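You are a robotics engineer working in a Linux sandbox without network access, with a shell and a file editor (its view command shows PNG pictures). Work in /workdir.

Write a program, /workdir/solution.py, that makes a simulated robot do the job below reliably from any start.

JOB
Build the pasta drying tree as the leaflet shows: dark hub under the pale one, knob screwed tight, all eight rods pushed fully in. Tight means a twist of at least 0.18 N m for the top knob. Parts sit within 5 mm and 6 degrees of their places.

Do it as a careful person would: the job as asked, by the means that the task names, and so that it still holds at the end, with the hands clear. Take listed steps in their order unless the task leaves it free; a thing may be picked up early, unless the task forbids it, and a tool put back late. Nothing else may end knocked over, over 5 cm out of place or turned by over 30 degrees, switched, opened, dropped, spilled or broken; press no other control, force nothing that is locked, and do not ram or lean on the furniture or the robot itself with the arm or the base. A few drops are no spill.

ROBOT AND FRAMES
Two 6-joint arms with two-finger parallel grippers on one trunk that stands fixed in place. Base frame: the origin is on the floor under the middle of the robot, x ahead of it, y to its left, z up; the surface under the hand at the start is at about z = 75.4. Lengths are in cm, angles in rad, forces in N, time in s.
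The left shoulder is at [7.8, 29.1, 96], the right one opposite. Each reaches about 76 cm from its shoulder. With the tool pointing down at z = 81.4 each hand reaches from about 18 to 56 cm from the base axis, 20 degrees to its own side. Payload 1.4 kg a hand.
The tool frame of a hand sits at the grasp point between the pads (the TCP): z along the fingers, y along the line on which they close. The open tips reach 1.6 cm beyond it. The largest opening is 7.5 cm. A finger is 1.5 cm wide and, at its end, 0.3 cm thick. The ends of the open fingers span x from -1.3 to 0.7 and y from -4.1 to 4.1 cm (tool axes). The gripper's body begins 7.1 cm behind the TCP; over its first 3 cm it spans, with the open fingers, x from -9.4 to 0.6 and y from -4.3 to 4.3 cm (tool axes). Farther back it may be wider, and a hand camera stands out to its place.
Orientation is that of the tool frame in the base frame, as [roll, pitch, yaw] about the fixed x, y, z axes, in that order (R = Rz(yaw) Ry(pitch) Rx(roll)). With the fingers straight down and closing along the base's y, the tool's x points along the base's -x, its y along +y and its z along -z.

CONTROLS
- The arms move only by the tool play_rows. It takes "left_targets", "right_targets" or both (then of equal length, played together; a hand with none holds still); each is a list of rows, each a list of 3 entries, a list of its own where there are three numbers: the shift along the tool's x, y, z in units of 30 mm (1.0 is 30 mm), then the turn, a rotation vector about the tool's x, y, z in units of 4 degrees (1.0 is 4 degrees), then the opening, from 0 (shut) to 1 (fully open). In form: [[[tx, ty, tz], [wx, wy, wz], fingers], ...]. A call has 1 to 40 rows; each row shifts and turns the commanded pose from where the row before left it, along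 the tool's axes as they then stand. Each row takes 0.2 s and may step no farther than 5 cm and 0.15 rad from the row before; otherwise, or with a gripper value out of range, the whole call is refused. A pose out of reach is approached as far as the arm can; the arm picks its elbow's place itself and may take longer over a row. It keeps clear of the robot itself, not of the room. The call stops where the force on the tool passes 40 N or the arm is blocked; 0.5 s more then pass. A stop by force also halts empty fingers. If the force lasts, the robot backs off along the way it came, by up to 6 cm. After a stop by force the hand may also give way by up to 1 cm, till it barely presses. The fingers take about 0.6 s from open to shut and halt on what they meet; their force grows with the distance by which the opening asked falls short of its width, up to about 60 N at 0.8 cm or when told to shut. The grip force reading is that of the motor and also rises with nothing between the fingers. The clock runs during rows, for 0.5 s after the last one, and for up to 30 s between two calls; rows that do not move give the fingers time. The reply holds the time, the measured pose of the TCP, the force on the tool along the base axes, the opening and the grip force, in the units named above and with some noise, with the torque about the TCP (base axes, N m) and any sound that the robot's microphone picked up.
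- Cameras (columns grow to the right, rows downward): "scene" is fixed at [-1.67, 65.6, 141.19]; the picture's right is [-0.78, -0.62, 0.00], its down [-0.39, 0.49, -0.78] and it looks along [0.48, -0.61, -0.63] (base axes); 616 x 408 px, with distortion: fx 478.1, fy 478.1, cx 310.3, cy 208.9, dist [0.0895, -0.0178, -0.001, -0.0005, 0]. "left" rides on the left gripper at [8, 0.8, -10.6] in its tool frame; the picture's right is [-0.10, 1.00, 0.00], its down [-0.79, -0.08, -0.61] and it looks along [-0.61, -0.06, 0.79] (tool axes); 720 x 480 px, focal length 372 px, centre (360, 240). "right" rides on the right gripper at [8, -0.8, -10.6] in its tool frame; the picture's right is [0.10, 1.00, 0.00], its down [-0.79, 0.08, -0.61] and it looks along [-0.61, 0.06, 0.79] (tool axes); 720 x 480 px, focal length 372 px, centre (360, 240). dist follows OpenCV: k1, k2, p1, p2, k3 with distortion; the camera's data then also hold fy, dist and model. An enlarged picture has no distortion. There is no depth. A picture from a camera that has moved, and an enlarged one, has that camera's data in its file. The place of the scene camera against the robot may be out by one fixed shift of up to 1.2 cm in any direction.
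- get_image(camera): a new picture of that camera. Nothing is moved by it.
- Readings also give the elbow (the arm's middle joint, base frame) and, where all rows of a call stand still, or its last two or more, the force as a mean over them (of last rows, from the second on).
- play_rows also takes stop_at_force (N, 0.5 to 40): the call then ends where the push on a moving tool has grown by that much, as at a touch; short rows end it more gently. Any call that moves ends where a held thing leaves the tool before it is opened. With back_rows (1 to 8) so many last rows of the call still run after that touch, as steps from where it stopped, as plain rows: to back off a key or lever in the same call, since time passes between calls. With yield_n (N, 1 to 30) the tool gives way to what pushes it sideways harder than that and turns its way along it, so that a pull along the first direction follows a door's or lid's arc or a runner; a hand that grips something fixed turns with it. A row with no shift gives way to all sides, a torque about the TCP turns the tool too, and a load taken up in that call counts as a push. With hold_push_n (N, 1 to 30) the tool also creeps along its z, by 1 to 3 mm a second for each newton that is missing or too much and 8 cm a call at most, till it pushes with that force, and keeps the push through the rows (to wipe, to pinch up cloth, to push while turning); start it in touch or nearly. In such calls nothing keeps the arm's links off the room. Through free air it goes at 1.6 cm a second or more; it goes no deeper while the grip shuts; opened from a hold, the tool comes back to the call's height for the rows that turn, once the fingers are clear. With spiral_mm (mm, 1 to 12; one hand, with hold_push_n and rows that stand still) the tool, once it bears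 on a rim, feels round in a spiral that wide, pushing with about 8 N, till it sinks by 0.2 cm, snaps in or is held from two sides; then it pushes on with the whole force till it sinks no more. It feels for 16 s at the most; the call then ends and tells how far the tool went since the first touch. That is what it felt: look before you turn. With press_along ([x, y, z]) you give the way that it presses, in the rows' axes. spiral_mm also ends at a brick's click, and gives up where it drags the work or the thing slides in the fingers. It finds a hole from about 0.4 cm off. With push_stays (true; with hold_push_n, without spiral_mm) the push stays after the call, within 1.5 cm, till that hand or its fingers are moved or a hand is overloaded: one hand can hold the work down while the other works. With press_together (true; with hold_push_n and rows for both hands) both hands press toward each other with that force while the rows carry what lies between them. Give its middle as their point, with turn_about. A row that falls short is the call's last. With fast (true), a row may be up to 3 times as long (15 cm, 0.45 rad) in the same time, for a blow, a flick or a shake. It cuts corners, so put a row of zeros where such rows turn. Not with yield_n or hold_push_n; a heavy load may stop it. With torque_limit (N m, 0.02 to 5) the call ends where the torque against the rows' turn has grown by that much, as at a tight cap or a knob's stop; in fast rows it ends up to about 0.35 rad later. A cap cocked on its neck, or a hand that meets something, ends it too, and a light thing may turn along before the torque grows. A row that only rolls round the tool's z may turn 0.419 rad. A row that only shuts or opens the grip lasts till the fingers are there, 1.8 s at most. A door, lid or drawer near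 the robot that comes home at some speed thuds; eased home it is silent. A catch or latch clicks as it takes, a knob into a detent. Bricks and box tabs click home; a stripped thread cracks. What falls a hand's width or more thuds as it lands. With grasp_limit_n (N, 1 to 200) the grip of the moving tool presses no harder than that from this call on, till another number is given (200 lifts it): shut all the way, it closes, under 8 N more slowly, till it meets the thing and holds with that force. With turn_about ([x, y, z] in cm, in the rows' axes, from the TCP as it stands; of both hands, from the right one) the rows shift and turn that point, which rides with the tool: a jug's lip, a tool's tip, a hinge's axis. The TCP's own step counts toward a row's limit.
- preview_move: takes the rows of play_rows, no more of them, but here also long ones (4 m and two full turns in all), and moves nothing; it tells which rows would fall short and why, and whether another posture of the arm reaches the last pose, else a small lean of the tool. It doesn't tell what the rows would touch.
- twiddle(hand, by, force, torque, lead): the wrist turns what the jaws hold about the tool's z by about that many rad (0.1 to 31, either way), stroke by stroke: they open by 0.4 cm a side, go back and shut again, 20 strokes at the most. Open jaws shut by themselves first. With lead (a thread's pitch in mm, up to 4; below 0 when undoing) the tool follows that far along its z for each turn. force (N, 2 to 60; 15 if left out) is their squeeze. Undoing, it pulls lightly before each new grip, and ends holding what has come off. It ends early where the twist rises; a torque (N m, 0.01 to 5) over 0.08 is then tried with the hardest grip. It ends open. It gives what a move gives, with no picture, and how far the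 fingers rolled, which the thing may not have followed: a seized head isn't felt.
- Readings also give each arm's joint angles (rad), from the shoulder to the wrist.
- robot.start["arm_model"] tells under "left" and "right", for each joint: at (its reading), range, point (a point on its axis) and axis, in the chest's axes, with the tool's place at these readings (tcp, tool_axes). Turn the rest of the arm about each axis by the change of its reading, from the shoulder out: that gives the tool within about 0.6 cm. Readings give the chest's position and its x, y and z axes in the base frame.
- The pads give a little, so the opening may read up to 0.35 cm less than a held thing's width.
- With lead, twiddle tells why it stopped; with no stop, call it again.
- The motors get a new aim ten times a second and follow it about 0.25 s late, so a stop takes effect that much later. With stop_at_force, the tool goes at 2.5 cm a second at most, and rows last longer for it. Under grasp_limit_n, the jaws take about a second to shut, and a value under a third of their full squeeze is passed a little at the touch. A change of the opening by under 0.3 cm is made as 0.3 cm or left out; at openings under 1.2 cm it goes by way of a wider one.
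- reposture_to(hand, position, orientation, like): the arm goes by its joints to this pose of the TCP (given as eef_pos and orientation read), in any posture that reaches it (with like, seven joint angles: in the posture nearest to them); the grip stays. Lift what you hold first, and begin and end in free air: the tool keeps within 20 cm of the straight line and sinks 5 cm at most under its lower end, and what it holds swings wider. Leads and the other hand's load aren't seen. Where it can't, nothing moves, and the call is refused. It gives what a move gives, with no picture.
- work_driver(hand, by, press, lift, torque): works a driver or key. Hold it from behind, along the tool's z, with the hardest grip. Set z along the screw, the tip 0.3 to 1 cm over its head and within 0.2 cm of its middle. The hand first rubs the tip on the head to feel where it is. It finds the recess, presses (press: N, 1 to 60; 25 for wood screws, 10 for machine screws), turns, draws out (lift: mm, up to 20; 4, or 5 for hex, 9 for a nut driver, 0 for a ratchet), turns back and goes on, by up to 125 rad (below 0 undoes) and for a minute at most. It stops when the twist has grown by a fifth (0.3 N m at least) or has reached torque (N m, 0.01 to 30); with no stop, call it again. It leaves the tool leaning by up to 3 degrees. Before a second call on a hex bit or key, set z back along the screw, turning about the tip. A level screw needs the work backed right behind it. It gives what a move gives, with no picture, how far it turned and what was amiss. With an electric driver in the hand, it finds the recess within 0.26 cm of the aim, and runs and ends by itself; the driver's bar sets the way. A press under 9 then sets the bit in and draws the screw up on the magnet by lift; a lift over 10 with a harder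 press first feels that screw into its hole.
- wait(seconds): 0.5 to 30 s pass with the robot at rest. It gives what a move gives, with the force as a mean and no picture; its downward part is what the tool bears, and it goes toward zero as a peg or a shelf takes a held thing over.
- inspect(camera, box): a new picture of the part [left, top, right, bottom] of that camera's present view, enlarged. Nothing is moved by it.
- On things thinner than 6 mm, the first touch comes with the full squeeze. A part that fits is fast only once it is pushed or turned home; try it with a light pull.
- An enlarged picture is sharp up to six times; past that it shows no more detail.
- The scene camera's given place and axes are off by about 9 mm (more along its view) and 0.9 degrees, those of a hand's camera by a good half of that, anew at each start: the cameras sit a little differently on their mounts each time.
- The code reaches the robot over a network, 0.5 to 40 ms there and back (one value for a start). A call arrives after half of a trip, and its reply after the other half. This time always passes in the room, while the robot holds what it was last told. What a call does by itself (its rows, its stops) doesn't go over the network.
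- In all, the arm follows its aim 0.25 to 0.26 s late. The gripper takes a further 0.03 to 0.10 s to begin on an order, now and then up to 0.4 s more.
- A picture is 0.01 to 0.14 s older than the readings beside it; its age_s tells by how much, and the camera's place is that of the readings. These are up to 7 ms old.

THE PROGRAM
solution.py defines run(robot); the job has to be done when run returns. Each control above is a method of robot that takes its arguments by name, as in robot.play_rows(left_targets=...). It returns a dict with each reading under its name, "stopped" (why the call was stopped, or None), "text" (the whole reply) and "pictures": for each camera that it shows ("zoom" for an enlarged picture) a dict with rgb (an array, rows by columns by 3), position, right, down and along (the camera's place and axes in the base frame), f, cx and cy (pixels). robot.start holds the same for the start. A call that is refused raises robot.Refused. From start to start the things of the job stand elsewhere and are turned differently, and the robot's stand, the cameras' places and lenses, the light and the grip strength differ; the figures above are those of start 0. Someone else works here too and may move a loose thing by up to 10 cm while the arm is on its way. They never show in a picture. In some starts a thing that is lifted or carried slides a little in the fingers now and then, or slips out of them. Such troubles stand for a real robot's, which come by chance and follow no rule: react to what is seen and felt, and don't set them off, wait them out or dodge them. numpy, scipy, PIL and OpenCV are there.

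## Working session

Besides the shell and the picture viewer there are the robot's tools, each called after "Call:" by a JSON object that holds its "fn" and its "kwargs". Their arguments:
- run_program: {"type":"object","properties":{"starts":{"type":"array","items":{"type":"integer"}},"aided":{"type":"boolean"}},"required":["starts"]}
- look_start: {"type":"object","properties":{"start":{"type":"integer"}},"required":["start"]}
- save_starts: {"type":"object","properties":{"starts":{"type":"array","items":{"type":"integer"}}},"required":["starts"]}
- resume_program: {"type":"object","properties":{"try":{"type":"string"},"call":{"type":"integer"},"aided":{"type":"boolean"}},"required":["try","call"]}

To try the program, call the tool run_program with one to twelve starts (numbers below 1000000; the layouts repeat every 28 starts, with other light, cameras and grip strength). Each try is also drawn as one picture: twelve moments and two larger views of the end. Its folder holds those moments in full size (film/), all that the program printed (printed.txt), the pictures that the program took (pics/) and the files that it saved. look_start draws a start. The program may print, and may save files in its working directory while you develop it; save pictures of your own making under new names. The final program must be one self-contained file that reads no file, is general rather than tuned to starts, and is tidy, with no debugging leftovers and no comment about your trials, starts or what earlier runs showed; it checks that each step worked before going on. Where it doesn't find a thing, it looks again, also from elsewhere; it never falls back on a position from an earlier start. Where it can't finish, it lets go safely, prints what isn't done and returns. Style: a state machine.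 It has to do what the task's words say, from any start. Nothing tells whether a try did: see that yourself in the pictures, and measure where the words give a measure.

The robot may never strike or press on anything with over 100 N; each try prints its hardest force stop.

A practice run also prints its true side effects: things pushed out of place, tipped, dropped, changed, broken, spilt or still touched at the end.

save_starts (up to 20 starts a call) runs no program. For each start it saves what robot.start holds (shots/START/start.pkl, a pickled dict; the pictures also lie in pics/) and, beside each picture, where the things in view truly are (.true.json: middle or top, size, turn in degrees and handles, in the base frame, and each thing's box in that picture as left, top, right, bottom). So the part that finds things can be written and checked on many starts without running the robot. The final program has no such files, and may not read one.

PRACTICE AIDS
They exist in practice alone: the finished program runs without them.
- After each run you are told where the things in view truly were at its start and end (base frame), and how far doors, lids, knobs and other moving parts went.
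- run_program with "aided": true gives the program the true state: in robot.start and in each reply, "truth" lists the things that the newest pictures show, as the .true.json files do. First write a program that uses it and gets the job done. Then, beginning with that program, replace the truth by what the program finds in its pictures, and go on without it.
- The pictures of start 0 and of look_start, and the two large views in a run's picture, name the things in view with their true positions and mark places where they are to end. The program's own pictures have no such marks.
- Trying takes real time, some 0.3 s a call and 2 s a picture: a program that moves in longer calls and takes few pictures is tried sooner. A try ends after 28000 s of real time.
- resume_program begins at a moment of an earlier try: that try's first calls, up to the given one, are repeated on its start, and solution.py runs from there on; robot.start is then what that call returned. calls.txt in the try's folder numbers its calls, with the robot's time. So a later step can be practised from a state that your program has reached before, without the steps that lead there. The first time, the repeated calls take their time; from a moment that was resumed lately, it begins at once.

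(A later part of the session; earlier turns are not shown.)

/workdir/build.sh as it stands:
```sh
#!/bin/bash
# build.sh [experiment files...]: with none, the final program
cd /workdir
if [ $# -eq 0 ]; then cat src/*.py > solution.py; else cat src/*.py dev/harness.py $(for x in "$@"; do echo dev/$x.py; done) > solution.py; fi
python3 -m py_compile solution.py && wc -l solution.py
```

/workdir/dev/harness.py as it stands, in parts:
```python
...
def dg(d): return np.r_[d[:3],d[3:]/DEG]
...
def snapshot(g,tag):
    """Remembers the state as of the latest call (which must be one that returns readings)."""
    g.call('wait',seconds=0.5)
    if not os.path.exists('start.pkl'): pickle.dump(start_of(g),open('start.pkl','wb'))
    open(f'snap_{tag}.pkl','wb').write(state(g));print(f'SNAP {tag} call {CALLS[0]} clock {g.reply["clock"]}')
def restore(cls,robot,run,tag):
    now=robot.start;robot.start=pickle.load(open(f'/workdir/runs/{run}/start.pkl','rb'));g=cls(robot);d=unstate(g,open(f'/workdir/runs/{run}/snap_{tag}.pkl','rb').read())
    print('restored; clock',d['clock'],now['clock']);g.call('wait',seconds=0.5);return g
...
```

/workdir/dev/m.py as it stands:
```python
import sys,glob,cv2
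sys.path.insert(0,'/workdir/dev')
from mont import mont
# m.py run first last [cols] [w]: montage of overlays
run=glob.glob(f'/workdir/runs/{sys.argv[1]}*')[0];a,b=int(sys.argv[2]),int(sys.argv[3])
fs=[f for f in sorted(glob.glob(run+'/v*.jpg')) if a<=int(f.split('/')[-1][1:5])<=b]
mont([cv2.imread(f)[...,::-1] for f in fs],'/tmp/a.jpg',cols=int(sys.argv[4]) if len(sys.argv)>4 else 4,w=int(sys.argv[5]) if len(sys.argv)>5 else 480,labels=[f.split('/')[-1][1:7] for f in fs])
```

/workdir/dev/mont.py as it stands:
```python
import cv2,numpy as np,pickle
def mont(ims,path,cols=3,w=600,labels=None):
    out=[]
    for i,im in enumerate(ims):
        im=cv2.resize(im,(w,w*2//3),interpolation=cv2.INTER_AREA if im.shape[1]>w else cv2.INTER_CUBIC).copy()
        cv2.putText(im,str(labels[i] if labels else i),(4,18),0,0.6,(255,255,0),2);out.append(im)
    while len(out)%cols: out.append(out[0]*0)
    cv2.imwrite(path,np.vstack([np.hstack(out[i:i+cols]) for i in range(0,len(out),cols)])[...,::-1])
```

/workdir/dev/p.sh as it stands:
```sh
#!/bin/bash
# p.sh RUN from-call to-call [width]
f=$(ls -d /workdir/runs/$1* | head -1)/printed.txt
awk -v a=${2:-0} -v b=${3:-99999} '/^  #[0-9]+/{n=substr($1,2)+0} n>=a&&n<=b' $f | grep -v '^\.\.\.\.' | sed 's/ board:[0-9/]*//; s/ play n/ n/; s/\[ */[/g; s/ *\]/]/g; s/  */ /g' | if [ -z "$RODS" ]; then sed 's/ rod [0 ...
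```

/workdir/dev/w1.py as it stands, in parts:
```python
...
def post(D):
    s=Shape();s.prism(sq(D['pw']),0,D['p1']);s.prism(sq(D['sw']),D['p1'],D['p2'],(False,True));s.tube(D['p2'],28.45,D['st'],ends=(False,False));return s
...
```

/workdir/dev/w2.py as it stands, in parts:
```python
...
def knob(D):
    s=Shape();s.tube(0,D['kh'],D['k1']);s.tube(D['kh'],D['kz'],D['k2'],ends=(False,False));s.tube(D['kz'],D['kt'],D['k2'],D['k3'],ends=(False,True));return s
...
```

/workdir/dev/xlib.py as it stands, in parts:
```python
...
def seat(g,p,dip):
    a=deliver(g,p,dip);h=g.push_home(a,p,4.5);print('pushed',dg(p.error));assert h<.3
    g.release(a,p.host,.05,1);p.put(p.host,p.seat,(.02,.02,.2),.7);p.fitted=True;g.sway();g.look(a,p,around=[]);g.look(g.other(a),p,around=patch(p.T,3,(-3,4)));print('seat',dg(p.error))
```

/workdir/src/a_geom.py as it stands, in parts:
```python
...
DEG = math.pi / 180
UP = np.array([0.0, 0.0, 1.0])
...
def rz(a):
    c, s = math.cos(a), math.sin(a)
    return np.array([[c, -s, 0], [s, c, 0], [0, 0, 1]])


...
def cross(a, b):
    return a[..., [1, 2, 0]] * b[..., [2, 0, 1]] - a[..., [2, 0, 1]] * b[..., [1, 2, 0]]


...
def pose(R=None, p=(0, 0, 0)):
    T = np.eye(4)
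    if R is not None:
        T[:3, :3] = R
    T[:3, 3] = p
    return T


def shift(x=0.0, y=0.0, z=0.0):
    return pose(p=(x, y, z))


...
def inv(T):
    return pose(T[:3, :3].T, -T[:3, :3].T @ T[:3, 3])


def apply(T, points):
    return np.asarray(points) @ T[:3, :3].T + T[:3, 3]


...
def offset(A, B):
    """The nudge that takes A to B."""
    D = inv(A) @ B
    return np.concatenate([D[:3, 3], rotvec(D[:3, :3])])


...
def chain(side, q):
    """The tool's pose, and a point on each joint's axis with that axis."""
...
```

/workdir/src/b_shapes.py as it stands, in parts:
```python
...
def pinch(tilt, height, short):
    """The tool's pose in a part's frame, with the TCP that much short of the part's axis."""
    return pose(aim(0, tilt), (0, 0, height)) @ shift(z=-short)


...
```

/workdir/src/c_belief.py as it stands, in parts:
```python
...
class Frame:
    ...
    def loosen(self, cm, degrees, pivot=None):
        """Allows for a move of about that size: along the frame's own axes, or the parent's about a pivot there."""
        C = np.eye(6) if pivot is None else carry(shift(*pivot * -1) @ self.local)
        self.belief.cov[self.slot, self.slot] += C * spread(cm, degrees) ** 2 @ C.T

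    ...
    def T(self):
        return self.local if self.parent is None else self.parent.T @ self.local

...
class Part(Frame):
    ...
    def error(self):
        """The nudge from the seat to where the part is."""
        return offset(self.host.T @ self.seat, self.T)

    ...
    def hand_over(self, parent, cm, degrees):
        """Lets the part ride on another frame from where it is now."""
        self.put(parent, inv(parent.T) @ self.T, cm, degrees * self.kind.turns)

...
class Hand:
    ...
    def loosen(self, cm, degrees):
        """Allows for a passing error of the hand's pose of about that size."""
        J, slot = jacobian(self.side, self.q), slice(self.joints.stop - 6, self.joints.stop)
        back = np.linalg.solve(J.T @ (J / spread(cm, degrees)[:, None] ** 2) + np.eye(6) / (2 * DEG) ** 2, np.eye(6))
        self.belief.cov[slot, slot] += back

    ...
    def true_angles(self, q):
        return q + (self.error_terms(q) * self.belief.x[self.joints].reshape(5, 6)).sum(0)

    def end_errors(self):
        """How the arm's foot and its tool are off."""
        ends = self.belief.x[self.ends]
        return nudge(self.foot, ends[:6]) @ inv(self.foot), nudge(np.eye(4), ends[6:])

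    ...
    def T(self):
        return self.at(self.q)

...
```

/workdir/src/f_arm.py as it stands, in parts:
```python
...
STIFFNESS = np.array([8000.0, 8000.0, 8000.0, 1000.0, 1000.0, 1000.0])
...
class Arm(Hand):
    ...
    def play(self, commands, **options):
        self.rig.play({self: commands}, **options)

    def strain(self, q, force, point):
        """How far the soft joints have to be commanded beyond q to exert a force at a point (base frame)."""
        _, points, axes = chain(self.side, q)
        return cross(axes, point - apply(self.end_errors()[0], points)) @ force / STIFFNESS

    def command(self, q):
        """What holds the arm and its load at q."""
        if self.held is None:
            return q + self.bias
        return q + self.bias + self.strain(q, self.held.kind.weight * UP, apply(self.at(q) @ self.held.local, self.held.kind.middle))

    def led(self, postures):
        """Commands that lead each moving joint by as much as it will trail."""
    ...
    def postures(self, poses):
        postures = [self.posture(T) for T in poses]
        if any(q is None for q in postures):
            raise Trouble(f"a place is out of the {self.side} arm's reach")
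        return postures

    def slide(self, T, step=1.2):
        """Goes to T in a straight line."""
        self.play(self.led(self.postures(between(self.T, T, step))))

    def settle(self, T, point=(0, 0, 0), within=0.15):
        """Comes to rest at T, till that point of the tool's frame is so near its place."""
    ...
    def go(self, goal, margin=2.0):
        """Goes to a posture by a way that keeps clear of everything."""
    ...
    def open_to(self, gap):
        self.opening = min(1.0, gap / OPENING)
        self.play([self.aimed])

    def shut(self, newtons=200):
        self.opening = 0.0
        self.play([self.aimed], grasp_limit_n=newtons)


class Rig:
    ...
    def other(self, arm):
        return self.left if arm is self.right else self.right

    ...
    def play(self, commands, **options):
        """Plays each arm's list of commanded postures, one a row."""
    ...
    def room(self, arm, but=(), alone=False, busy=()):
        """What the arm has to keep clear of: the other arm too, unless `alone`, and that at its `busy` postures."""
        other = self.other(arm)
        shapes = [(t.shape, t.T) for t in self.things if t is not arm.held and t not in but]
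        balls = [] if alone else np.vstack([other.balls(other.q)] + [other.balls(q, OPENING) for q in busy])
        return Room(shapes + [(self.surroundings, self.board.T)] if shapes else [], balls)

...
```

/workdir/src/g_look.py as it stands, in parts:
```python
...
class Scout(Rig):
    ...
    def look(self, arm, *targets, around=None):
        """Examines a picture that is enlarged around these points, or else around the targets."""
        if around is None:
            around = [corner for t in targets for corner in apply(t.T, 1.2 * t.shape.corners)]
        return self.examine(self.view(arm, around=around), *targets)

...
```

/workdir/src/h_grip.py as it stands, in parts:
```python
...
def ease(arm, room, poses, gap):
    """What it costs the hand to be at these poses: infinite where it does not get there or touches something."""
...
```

```bash
cd /workdir; dev/p.sh 016_start18 108 200 190 | head -40; python3 dev/m.py 016_start18 110 130 4 480; cp /tmp/a.jpg /tmp/b.jpg; echo; dev/p.sh 016_start2 10 200 190 | grep -v '^ *File\|~~'
```

```text
 #108 look right f771 hand[0. 0. -0.01 -0.03 -0. 0.04] knob:53/92 | knob[-0. 0.01 -0.02 -0.05 -0.04 -7.85]
True [[1. -0.01 -0. 7.28]
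 [0.01 1. 0. -25.18]
 [0. -0. 1. 1.59]
 [0. 0. 0. 1.]]
plan knob 0.6010039509194325 right None 0.2794947480000012
 #109 t189.7 R n1 p[48.68 -20.9 86.68] lag[-0.14 -0.22 0.53 -0.04 0.08 -0.03] F[0.6 1. 0.1] M[0.01 -0.03 0.05] g5.1 0 
 #110 t193.4 R n16 p[45.75 -19.54 81.41] lag[-0.21 -0.15 0.48 -0.15 0.29 -0.05] F[0.4 0.4 0.9] M[0.01 0.09 0.07] g5.1 0 
 #111 look right f372 hand[-0.2 0.23 0.01 -0.42 0.06 0.22] knob:26/33 | knob[-0.25 -0.15 -0.16 -0.35 0.24 0.17]
 #112 t197.6 R n17 p[48.64 -20.9 78.47] lag[-0.11 -0.35 0.11 0.18 0.07 0.08] F[-4.5 -2.5 1.1] M[0.06 -0.07 0.04] g5.1 0 
 #113 t198.5 R n1 p[48.73 -21. 78.56] lag[0.08 -0.26 0.28 -0.04 0.15 0.11] F[-1. 0.8 0.6] M[0. -0.04 0.02] g3.08 60 {'grasp_limit_n': 200} 
 #114 t199.6 R n3 p[48.88 -20.9 80.5] lag[0.06 -0.99 0.47 -0.22 0.24 0.1] F[-1.9 -2. -2.9] M[0.02 -0.1 0.01] g3.08 60 
 #115 look right f372 hand[-0.03 -0.13 0.12 0.33 0.08 0.08] knob:37/37 | knob[0.68 -0.23 -0.06 1.18 0.42 0.01]
 #116 t203.6 L n16 p[25.95 31.58 100.56] lag[0.21 -0.14 0.05 0.46 0.39 0.03] F[1.1 -1.4 1.7] M[0.02 -0.03 0.01] g7.45 0 
 #117 t207.8 R n18 p[41.61 3.21 111.27] lag[0.21 -0.2 0.43 -0.47 -0.31 -0.24] F[-1.7 -2.5 -2.7] M[0. -0.01 -0.02] g3.08 60 
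 #118 t210.6 L n11 p[36.46 12.22 110.16] lag[0.62 0.28 -0.66 0.59 0.1 -0.09] F[-2.8 1.6 -1.7] M[0.02 0.07 0.06] g7.45 0 
 #119 look right f372 hand[0.12 -0.13 0.12 0.38 0.28 -0.03] post:9/12 dark hub:6/6 pale hub:76/95 knob:30/35 | knob[-0.12 -0.14 0.04 0.23 -0.78 -0.01] post[-0.09 0.27 0.15 0.49 0.08 0.39]
 #120 look left f607 hand[-0.02 0.1 -0.06 -0.29 0. -0.16] post:10/14 dark hub:29/32 pale hub:112/128 knob:44/59 | post[-0.06 -0.15 -0.04 -0.07 -0.03 -0.4] knob[-0.39 -0.45 0.05 -0.49 0.65 -0
 #121 t215.2 R n16 p[42.17 3.55 108.95] lag[0.06 -0.34 0.42 -0.34 0.02 -0.15] F[4.9 3.2 3.2] M[-0.06 0.03 0.01] g3.08 61 
 #122 look right f372 hand[0.05 0.02 0.07 0.01 0.1 -0.08] post:9/11 dark hub:33/39 pale hub:108/118 knob:19/29 | knob[0.01 0. 0. -0.26 0.01 -0.02] post[0.01 0.01 0.08 0.1 -0.02 -0.14]
 #123 look left f865 hand[0.01 0.03 -0. -0.08 0.02 0.03] post:20/20 dark hub:32/33 pale hub:188/204 knob:78/94 | knob[-0.06 -0.08 0.05 -0.19 -0.67 -0.03] post[-0.05 -0.07 0.01 -0.09 0.07 0.]
 miss [-0. 0. 0.06 -0.46 0.28 0.55] 0.05330452425368093
aligned [0.04 0.03 2. -0.35 -0.62 -0.02] 0.05330452425368093
 #124 t218.1 L wait n0 p[36.48 12.29 110.12] lag[0.51 0.31 -0.71 0.53 0.09 -0.08] F[-0.2 -0.3 -0.1] M[0.02 0.07 0.05] g7.45 0 {'seconds': 0.5} 
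 #124 t218.1 R wait n0 p[42.16 3.55 108.85] lag[0.06 -0.36 0.4 -0.34 -0.02 -0.15] F[1.1 0.3 0.6] M[0. 0.04 0.01] g3.08 60 {'seconds': 0.5} 
SNAP abovek call 124 clock 218.1
 #125 t219.6 R n5 p[42.15 3.55 108.33] lag[0.11 -0.38 0.41 -0.35 0.27 0.16] F[1. 2.1 0.6] M[-0.04 0.04 0.01] g3.08 60 
 #126 t221.2 R n5 p[42.1 3.61 107.62] lag[-0.04 -0.39 0.08 -0.11 0.03 -0.05] F[5.5 5. 4.] M[-0.03 0.1 -0.05] g3.08 60 
 #127 t222.7 R n5 p[42.19 3.39 107.42] lag[0.22 -0.1 0.61 -0.53 0.02 0.09] F[2.6 3.1 3.4] M[-0.13 0.1 -0.08] g3.08 60 
 #128 t224.2 R n5 p[42.14 3.4 107.34] lag[0.17 0.42 1.33 0.48 0.18 0.15] F[-0.9 -0.1 2.2] M[-0.07 0.06 0.03] g3.08 60 
 #129 t225.8 R n5 p[42.15 3.4 107.3] lag[0.17 1.02 1.67 1.95 0.17 0.09] F[0.7 0.4 5.4] M[-0.16 0.12 0.] g3.08 60 
0.4206579862273685
 #130 t226.8 L wait n0 p[36.49 12.27 110.12] lag[0.49 0.28 -0.74 0.62 0.09 -0.09] F[-0.3 -0.1 0.1] M[0.02 0.05 0.04] g7.45 0 {'seconds': 0.5} 
 #130 t226.8 R wait n0 p[42.15 3.4 107.3] lag[0.17 1.02 1.67 1.95 0.17 0.09] F[0.9 0.9 5.8] M[-0.12 0.18 0.03] g3.08 59 {'seconds': 0.5} 
SNAP onk call 130 clock 226.8
wall 478 cpu 34 calls 130

 #10 look right f732 hand[0. -0. -0.02 0.01 0.02 0.01] base:256/268 | base[0.01 0.01 -0.02 0.01 -0.04 0.]
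True [[1. 0. -0. 1.]
 [-0. 1. 0. -0.01]
 [0. -0. 1. -0.01]
 [0. 0. 0. 1.]]
plan post 0.5815524369332126 right None 0.05018094999999967
 #11 t23.9 R n1 p[42.68 -7.89 91.48] lag[0.09 0.4 -0.2 -0.1 -0.11 -0.1] F[-3. -1.3 -0.9] M[0.02 0.01 0.01] g3.69 0 
 #12 t29.3 R n24 p[46.78 -39.31 91.66] lag[-0.11 0.38 0.48 -0.96 -0.05 -0.16] F[0.8 1.1 1.6] M[0.06 0.06 -0.07] g3.69 0 
 #13 look right f372 hand[0.37 0.17 0.38 -0.41 0.57 0.51] post:147/148 | post[-0.22 -0.41 0.5 -0.62 -0.59 -0.48]
 #14 t33.4 R n17 p[50.8 -39.65 90.63] lag[0.13 0.1 0.03 -0.55 0.09 0.] F[-1. -0.7 -0.4] M[0. -0.02 -0.01] g3.69 0 
 #15 t34.4 R n1 p[50.86 -39.62 90.73] lag[0.11 0.03 0.02 -0.14 0.21 -0.01] F[0.9 -0.3 0.2] M[0.07 0.02 -0.01] g1.74 56 {'grasp_limit_n': 200} 
 #16 t36.5 R n8 p[50.92 -39.64 96.71] lag[0.04 -0.61 -0.43 -0.44 0.08 -0.] F[-0.1 -0.4 -2.] M[0.05 -0.07 0.02] g1.74 56 
 #17 look right f372 hand[0. 0. 0. 0. 0. 0.] post:74/74 | post[0.15 -0.02 0. 0.32 -0.46 0.96]
 #18 t40.0 R n13 p[42.18 -7.47 98.22] lag[0.33 -0.63 -0.29 -0.69 0.44 -0.01] F[2.3 -0.4 -2.] M[-0.01 -0.03 0.03] g1.74 57 
 #19 t43.8 L n16 p[42.03 4. 91.59] lag[0.11 0.26 -0.04 -0.38 -0.55 -0.08] F[-8. 3.3 -1.1] M[0.01 0.06 0.01] g7.5 0 
 #20 look right f372 hand[0. 0. 0. 0. 0. 0.] post:75/75 | post[0.04 -0.02 -0.01 -0.09 -0.28 0.1] base(NO)[0. 0. 0. 0. 0. 0.]
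 #21 look left f694 hand[0.59 -0.34 0.54 0.26 0.75 -0.55] base:280/294 post:42/43 knob:14/26 | base[0.55 -0.17 0.94 -0.72 -0.49 -0.16] post[0.23 -0.25 0.95 -0.99 0.06 -0.21]
 #22 t54.5 R n16 p[42.35 -7.51 95.67] lag[-0.08 -0.42 -0.23 -0.59 0.01 -0.] F[0.1 -0.8 -1.] M[0.01 0.02 0.03] g1.71 56 
 #23 t58.1 R n15 p[42.34 -7.53 95.9] lag[-0.1 -0.19 -0.34 -0.59 -0.03 -0.14] F[0.1 0.5 -0.7] M[-0.04 -0.01 -0.01] g1.71 56 
 #24 look right f372 hand[0. 0.01 0.01 -0.01 0.01 -0.] post:77/77 | post[-0. -0.02 0. -0.07 -0.04 0.] base(NO)[-0. -0.01 0. -0. -0.02 -0.01]
 #25 look left f1042 hand[0.01 0. -0.02 -0. -0.02 0.03] base:225/226 post:73/76 knob:3/9 | post[-0.01 0.19 0. 0.28 -0.09 0.13] base[0. 0.01 -0.01 0.05 0.03 -0.08]
 miss [-0.07 0.03 0.03 0.06 0.11 0.1] 0.18576509628759097
aligned [-0.08 0.16 4.1 0.23 -0.14 0.19] 0.18576509628759097
 #26 t63.5 R n5 p[42.5 -7.37 95.36] lag[-0.05 0.02 -0.31 -0.11 0.08 -0.17] F[-0.5 -0.3 0.3] M[0. 0. 0.01] g1.71 56 
 #27 t65.0 R n5 p[42.72 -7.23 95.33] lag[-0.01 0.28 0.1 0.38 0.06 0.11] F[-0.2 1. 0.] M[-0.1 0.09 -0.04] g1.71 56 
 #28 t66.6 R n5 p[42.64 -7.19 95.25] lag[-0.24 0.66 0.29 2.18 -0.31 0.07] F[-2.6 -3.6 1.1] M[0. -0.07 0.1] g1.71 57 
 #29 t68.1 R n5 p[42.67 -7.24 95.2] lag[-0.01 1.26 0.79 3.22 -0.46 -0.09] F[-1.7 -0.7 5.1] M[-0.06 0.26 0.] g1.71 56 
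 #30 t69.6 R n5 p[42.62 -7.26 95.13] lag[-0.08 1.75 0.91 5.08 -0.68 0.05] F[-1.4 -1.7 6.7] M[0.01 0.25 0.01] g1.71 56 
pushed [0.45 0.56 3.26 1.41 -1.2 0.16]
Traceback (most recent call last):
AssertionError
wall 125 cpu 25 calls 30
```

View /tmp/b.jpg

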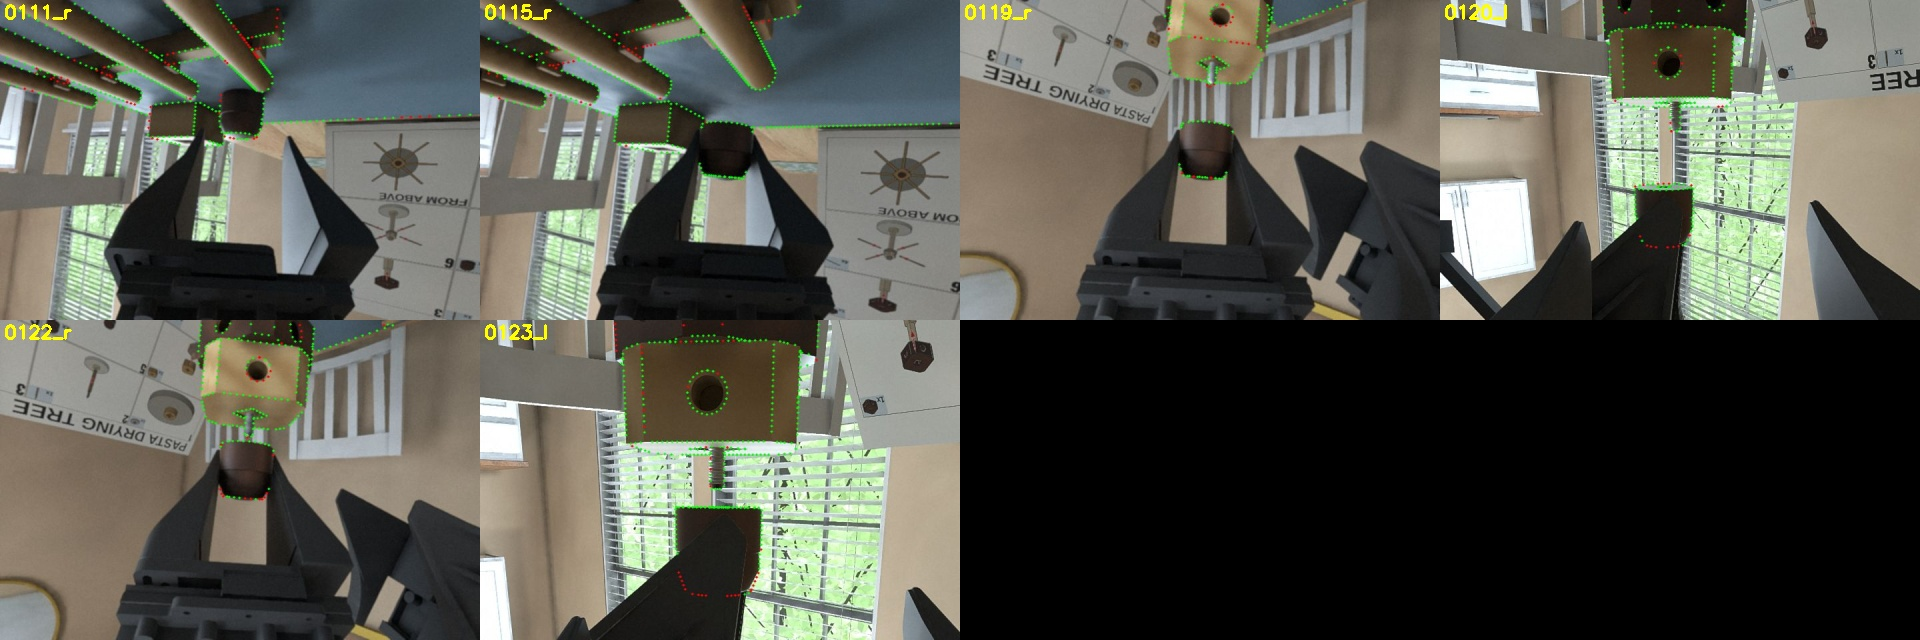

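```bash
cd /workdir
python3 - <<'E'
p='src/f_arm.py';s=open(p).read()
s=s.replace('''    def strain(self, q, force, point):
        """How far the soft joints have to be commanded beyond q to exert a force at a point (base frame)."""
        _, points, axes = chain(self.side, q)
        return cross(axes, point - apply(self.end_errors()[0], points)) @ force / STIFFNESS
''','''    def strain(self, q, force, point, torque=np.zeros(3)):
        """How far the soft joints have to be commanded beyond q to exert a force at a point and a torque (N cm)."""
        _, points, axes = chain(self.side, self.true_angles(q))
        return (cross(axes, point - apply(self.end_errors()[0], points)) @ force + axes @ torque) / STIFFNESS
''')
open(p,'w').write(s)
E
cat > dev/x5.py <<'E'
SN={226.8:('016_start18','onk'),255.0:('016_start0','onk')}
def resume(robot,cls):
    k=min(SN,key=lambda c:abs(c-robot.start['clock']));return restore(cls,robot,*SN[k])
def tr(g,*names): print('   TRUTH',[(t['name'][:4],t['centre'],t['yaw'],t['tilt']) for t in g.robot.all if any(n in t['name'] for n in names)])
def arc(g,a,tilt,h=0.3):
    axis=g.post.T@g.knob.seat@shift(z=h);room=g.room(a,but=[g.knob]);ahead=math.atan2(*apply(inv(axis),a.foot[:3,3])[1::-1])/DEG+180
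    runs=[]
    for ok,grp in itertools.groupby([ahead+d for d in range(130,-131,-5)],lambda az:ease(a,room,[axis@pose(rz(az*DEG))@pinch(tilt,0,.6)],5.1)<1.2):
        if ok: runs.append(list(grp))
    return max(runs,key=len,default=[])
def experiment(robot):
    g=resume(robot,Fitter);k=g.knob;a=[a for a in g.arms if a.held][0];o=g.other(a)
    a.play([a.command(a.q)]);o.go(o.rest)
    a.held=None;k.hand_over(g.post,.05,1);a.open_to(5.1);g.look(a,k,around=[]);tr(g,'knob');print(dg(k.error))
    for arm in g.arms: print(arm.side,[(t,len(arc(g,arm,t))*5-5) for t in range(40,100,6)])
    tilt=max(range(46,92,6),key=lambda t:len(arc(g,a,t)));az=arc(g,a,tilt);print(tilt,az)
    pose_at=lambda z:g.post.T@k.seat@shift(z=k.error[2])@pose(rz(z*DEG))@pinch(tilt,0,.6)
    a.slide(a.T@shift(z=-4));a.go(a.postures([pose_at(az[0])@shift(z=-4)])[0]);g.look(a,k,around=[])
    for i in range(16):
        a.settle(pose_at(az[0]),within=.3);a.shut(8)
        Q=a.postures([pose_at(z) for z in az[1:]]);P=k.T[:3,3]
        C=[c+a.strain(q,-1.5*UP,P) for c,q in zip(a.led(Q),Q)]
        a.play(C+[C[-1]]*2);print('   az lag',dg(offset(a.T,pose_at(az[-1]))))
        a.play([a.command(a.q)]);a.open_to(5.1);k.loosen((0,0,.2),0);g.look(a,k,around=[]);tr(g,'knob','base','post');print('  stroke',i,dg(k.error))
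        a.play(a.led(a.postures([pose_at(z) for z in az[-2::-1]])))
        if i%4==3: snapshot(g,f's{i}')
        if [t for t in robot.all if 'knob' in t['name']][0]['centre'][2]<106.56: break
    snapshot(g,'down')
E
./build.sh xlib x5
```

```text
1838 solution.py
```

Call:
{"fn": "resume_program", "kwargs": {"try": "016_start18", "call": 130, "aided": true}}

```text
start 18: the program ran to its end; ended at 236 s after 6 calls; force stops 0; side effects: none; picture: runs/017_start18/film.png
truly, at the start (base frame, cm): square post middle [52.0, -29.0, 90.8], turned -90.0 degrees; dark hub middle [52.0, 26.0, 78.0], turned -90.0 degrees; drying rod middle [36.0, 24.5, 78.1], turned 0.0 degrees; drying rod middle [36.0, 28.7, 78.1], turned 0.0 degrees; drying rod middle [36.0, 32.9, 78.1], turned 0.0 degrees; drying rod middle [36.0, 37.1, 78.1], turned 0.0 degrees; pale hub middle [52.0, 35.5, 78.0], turned -90.0 degrees; drying rod middle [36.0, -18.5, 78.1], turned 0.0 degrees; drying rod middle [36.0, -22.7, 78.1], turned 0.0 degrees; drying rod middle [36.0, -26.9, 78.1], turned 0.0 degrees; drying rod middle [36.0, -31.1, 78.1], turned 0.0 degrees; top knob middle [49.4, -22.2, 78.2], turned -14.0 degrees; marble base middle [43.0, 3.0, 78.9], turned -90.0 degrees; blue work board middle [42.0, 3.0, 77.5], turned -90.0 degrees
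truly, at the end (base frame, cm): square post middle [43.0, 3.0, 92.0], turned -90.0 degrees; dark hub middle [43.0, 3.1, 100.7], turned -90.0 degrees; drying rod middle [36.0, 24.5, 78.1], turned 0.0 degrees; drying rod middle [36.0, 28.7, 78.1], turned 0.0 degrees; drying rod middle [36.0, 32.9, 78.1], turned 0.0 degrees; drying rod middle [36.0, 37.1, 78.1], turned 0.0 degrees; pale hub middle [43.1, 3.0, 103.5], turned -135.0 degrees; drying rod middle [36.0, -18.5, 78.1], turned 0.0 degrees; drying rod middle [36.0, -22.7, 78.1], turned 0.0 degrees; drying rod middle [36.0, -26.9, 78.1], turned 0.0 degrees; top knob middle [43.0, 3.0, 107.1], turned 60.0 degrees; marble base middle [43.0, 3.0, 78.9], turned -90.0 degrees; blue work board middle [42.0, 3.0, 77.5], turned -90.0 degrees; pasta tree leaflet middle [72.5, 3.0, 88.7], turned -90.0 degrees
arm's reach")
<run_path>.Trouble: a place is out of the right arm's reach
.................................................................................................................................................................................................................................................................................................................................................................................................................................................................................................................................................................................................................................................................................................................................................................................................................................................................................................................................................................................................................................................................................................................................................................................................................................................................................................................................................................................................................................................................................................................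...............................................................................................................................................................................................................................................................................................................................................................................................................................................................................................................................................................................................................................................................................................................................................................................................................................................................................................................................................................................
wall 463 cpu 2 calls 136
```

```bash
cd /workdir && cat dev/p.sh && ls && ls runs 2>/dev/null | tail -20; cat dev/x5.py; wc -l src/*.py dev/xlib.py
```

```text
#!/bin/bash
# p.sh RUN from-call to-call [width]
f=$(ls -d /workdir/runs/$1* | head -1)/printed.txt
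awk -v a=${2:-0} -v b=${3:-99999} '/^  #[0-9]+/{n=substr($1,2)+0} n>=a&&n<=b' $f | grep -v '^\.\.\.\.' | sed 's/ board:[0-9/]*//; s/ play n/ n/; s/\[ */[/g; s/ *\]/]/g; s/  */ /g' | if [ -z "$RODS" ]; then sed 's/ rod [0-9]:[0-9/]*//g'; else cat; fi | cut -c1-${4:-200}
__pycache__
build.sh
dev
pics
runs
shots
solution.py
src
start0
011_start0
011_start18
012_start0
012_start18
012_start24
013_start18
013_start24
014_start0
014_start18
014_start24
015_start0
015_start18
015_start24
015_start26
016_start0
016_start18
016_start2
016_start24
016_start26
017_start18
SN={226.8:('016_start18','onk'),255.0:('016_start0','onk')}
def resume(robot,cls):
    k=min(SN,key=lambda c:abs(c-robot.start['clock']));return restore(cls,robot,*SN[k])
def tr(g,*names): print('   TRUTH',[(t['name'][:4],t['centre'],t['yaw'],t['tilt']) for t in g.robot.all if any(n in t['name'] for n in names)])
def arc(g,a,tilt,h=0.3):
    axis=g.post.T@g.knob.seat@shift(z=h);room=g.room(a,but=[g.knob]);ahead=math.atan2(*apply(inv(axis),a.foot[:3,3])[1::-1])/DEG+180
    runs=[]
    for ok,grp in itertools.groupby([ahead+d for d in range(130,-131,-5)],lambda az:ease(a,room,[axis@pose(rz(az*DEG))@pinch(tilt,0,.6)],5.1)<1.2):
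        if ok: runs.append(list(grp))
    return max(runs,key=len,default=[])
def experiment(robot):
    g=resume(robot,Fitter);k=g.knob;a=[a for a in g.arms if a.held][0];o=g.other(a)
    a.play([a.command(a.q)]);o.go(o.rest)
    a.held=None;k.hand_over(g.post,.05,1);a.open_to(5.1);g.look(a,k,around=[]);tr(g,'knob');print(dg(k.error))
    for arm in g.arms: print(arm.side,[(t,len(arc(g,arm,t))*5-5) for t in range(40,100,6)])
    tilt=max(range(46,92,6),key=lambda t:len(arc(g,a,t)));az=arc(g,a,tilt);print(tilt,az)
    pose_at=lambda z:g.post.T@k.seat@shift(z=k.error[2])@pose(rz(z*DEG))@pinch(tilt,0,.6)
    a.slide(a.T@shift(z=-4));a.go(a.postures([pose_at(az[0])@shift(z=-4)])[0]);g.look(a,k,around=[])
    for i in range(16):
        a.settle(pose_at(az[0]),within=.3);a.shut(8)
        Q=a.postures([pose_at(z) for z in az[1:]]);P=k.T[:3,3]
        C=[c+a.strain(q,-1.5*UP,P) for c,q in zip(a.led(Q),Q)]
        a.play(C+[C[-1]]*2);print('   az lag',dg(offset(a.T,pose_at(az[-1]))))
        a.play([a.command(a.q)]);a.open_to(5.1);k.loosen((0,0,.2),0);g.look(a,k,around=[]);tr(g,'knob','base','post');print('  stroke',i,dg(k.error))
        a.play(a.led(a.postures([pose_at(z) for z in az[-2::-1]])))
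        if i%4==3: snapshot(g,f's{i}')
        if [t for t in robot.all if 'knob' in t['name']][0]['centre'][2]<106.56: break
    snapshot(g,'down')
  191 src/a_geom.py
  276 src/b_shapes.py
  174 src/c_belief.py
  297 src/d_vision.py
   79 src/e_plan.py
  210 src/f_arm.py
  230 src/g_look.py
  172 src/h_grip.py
   60 src/i_fit.py
   34 dev/xlib.py
 1723 total
```

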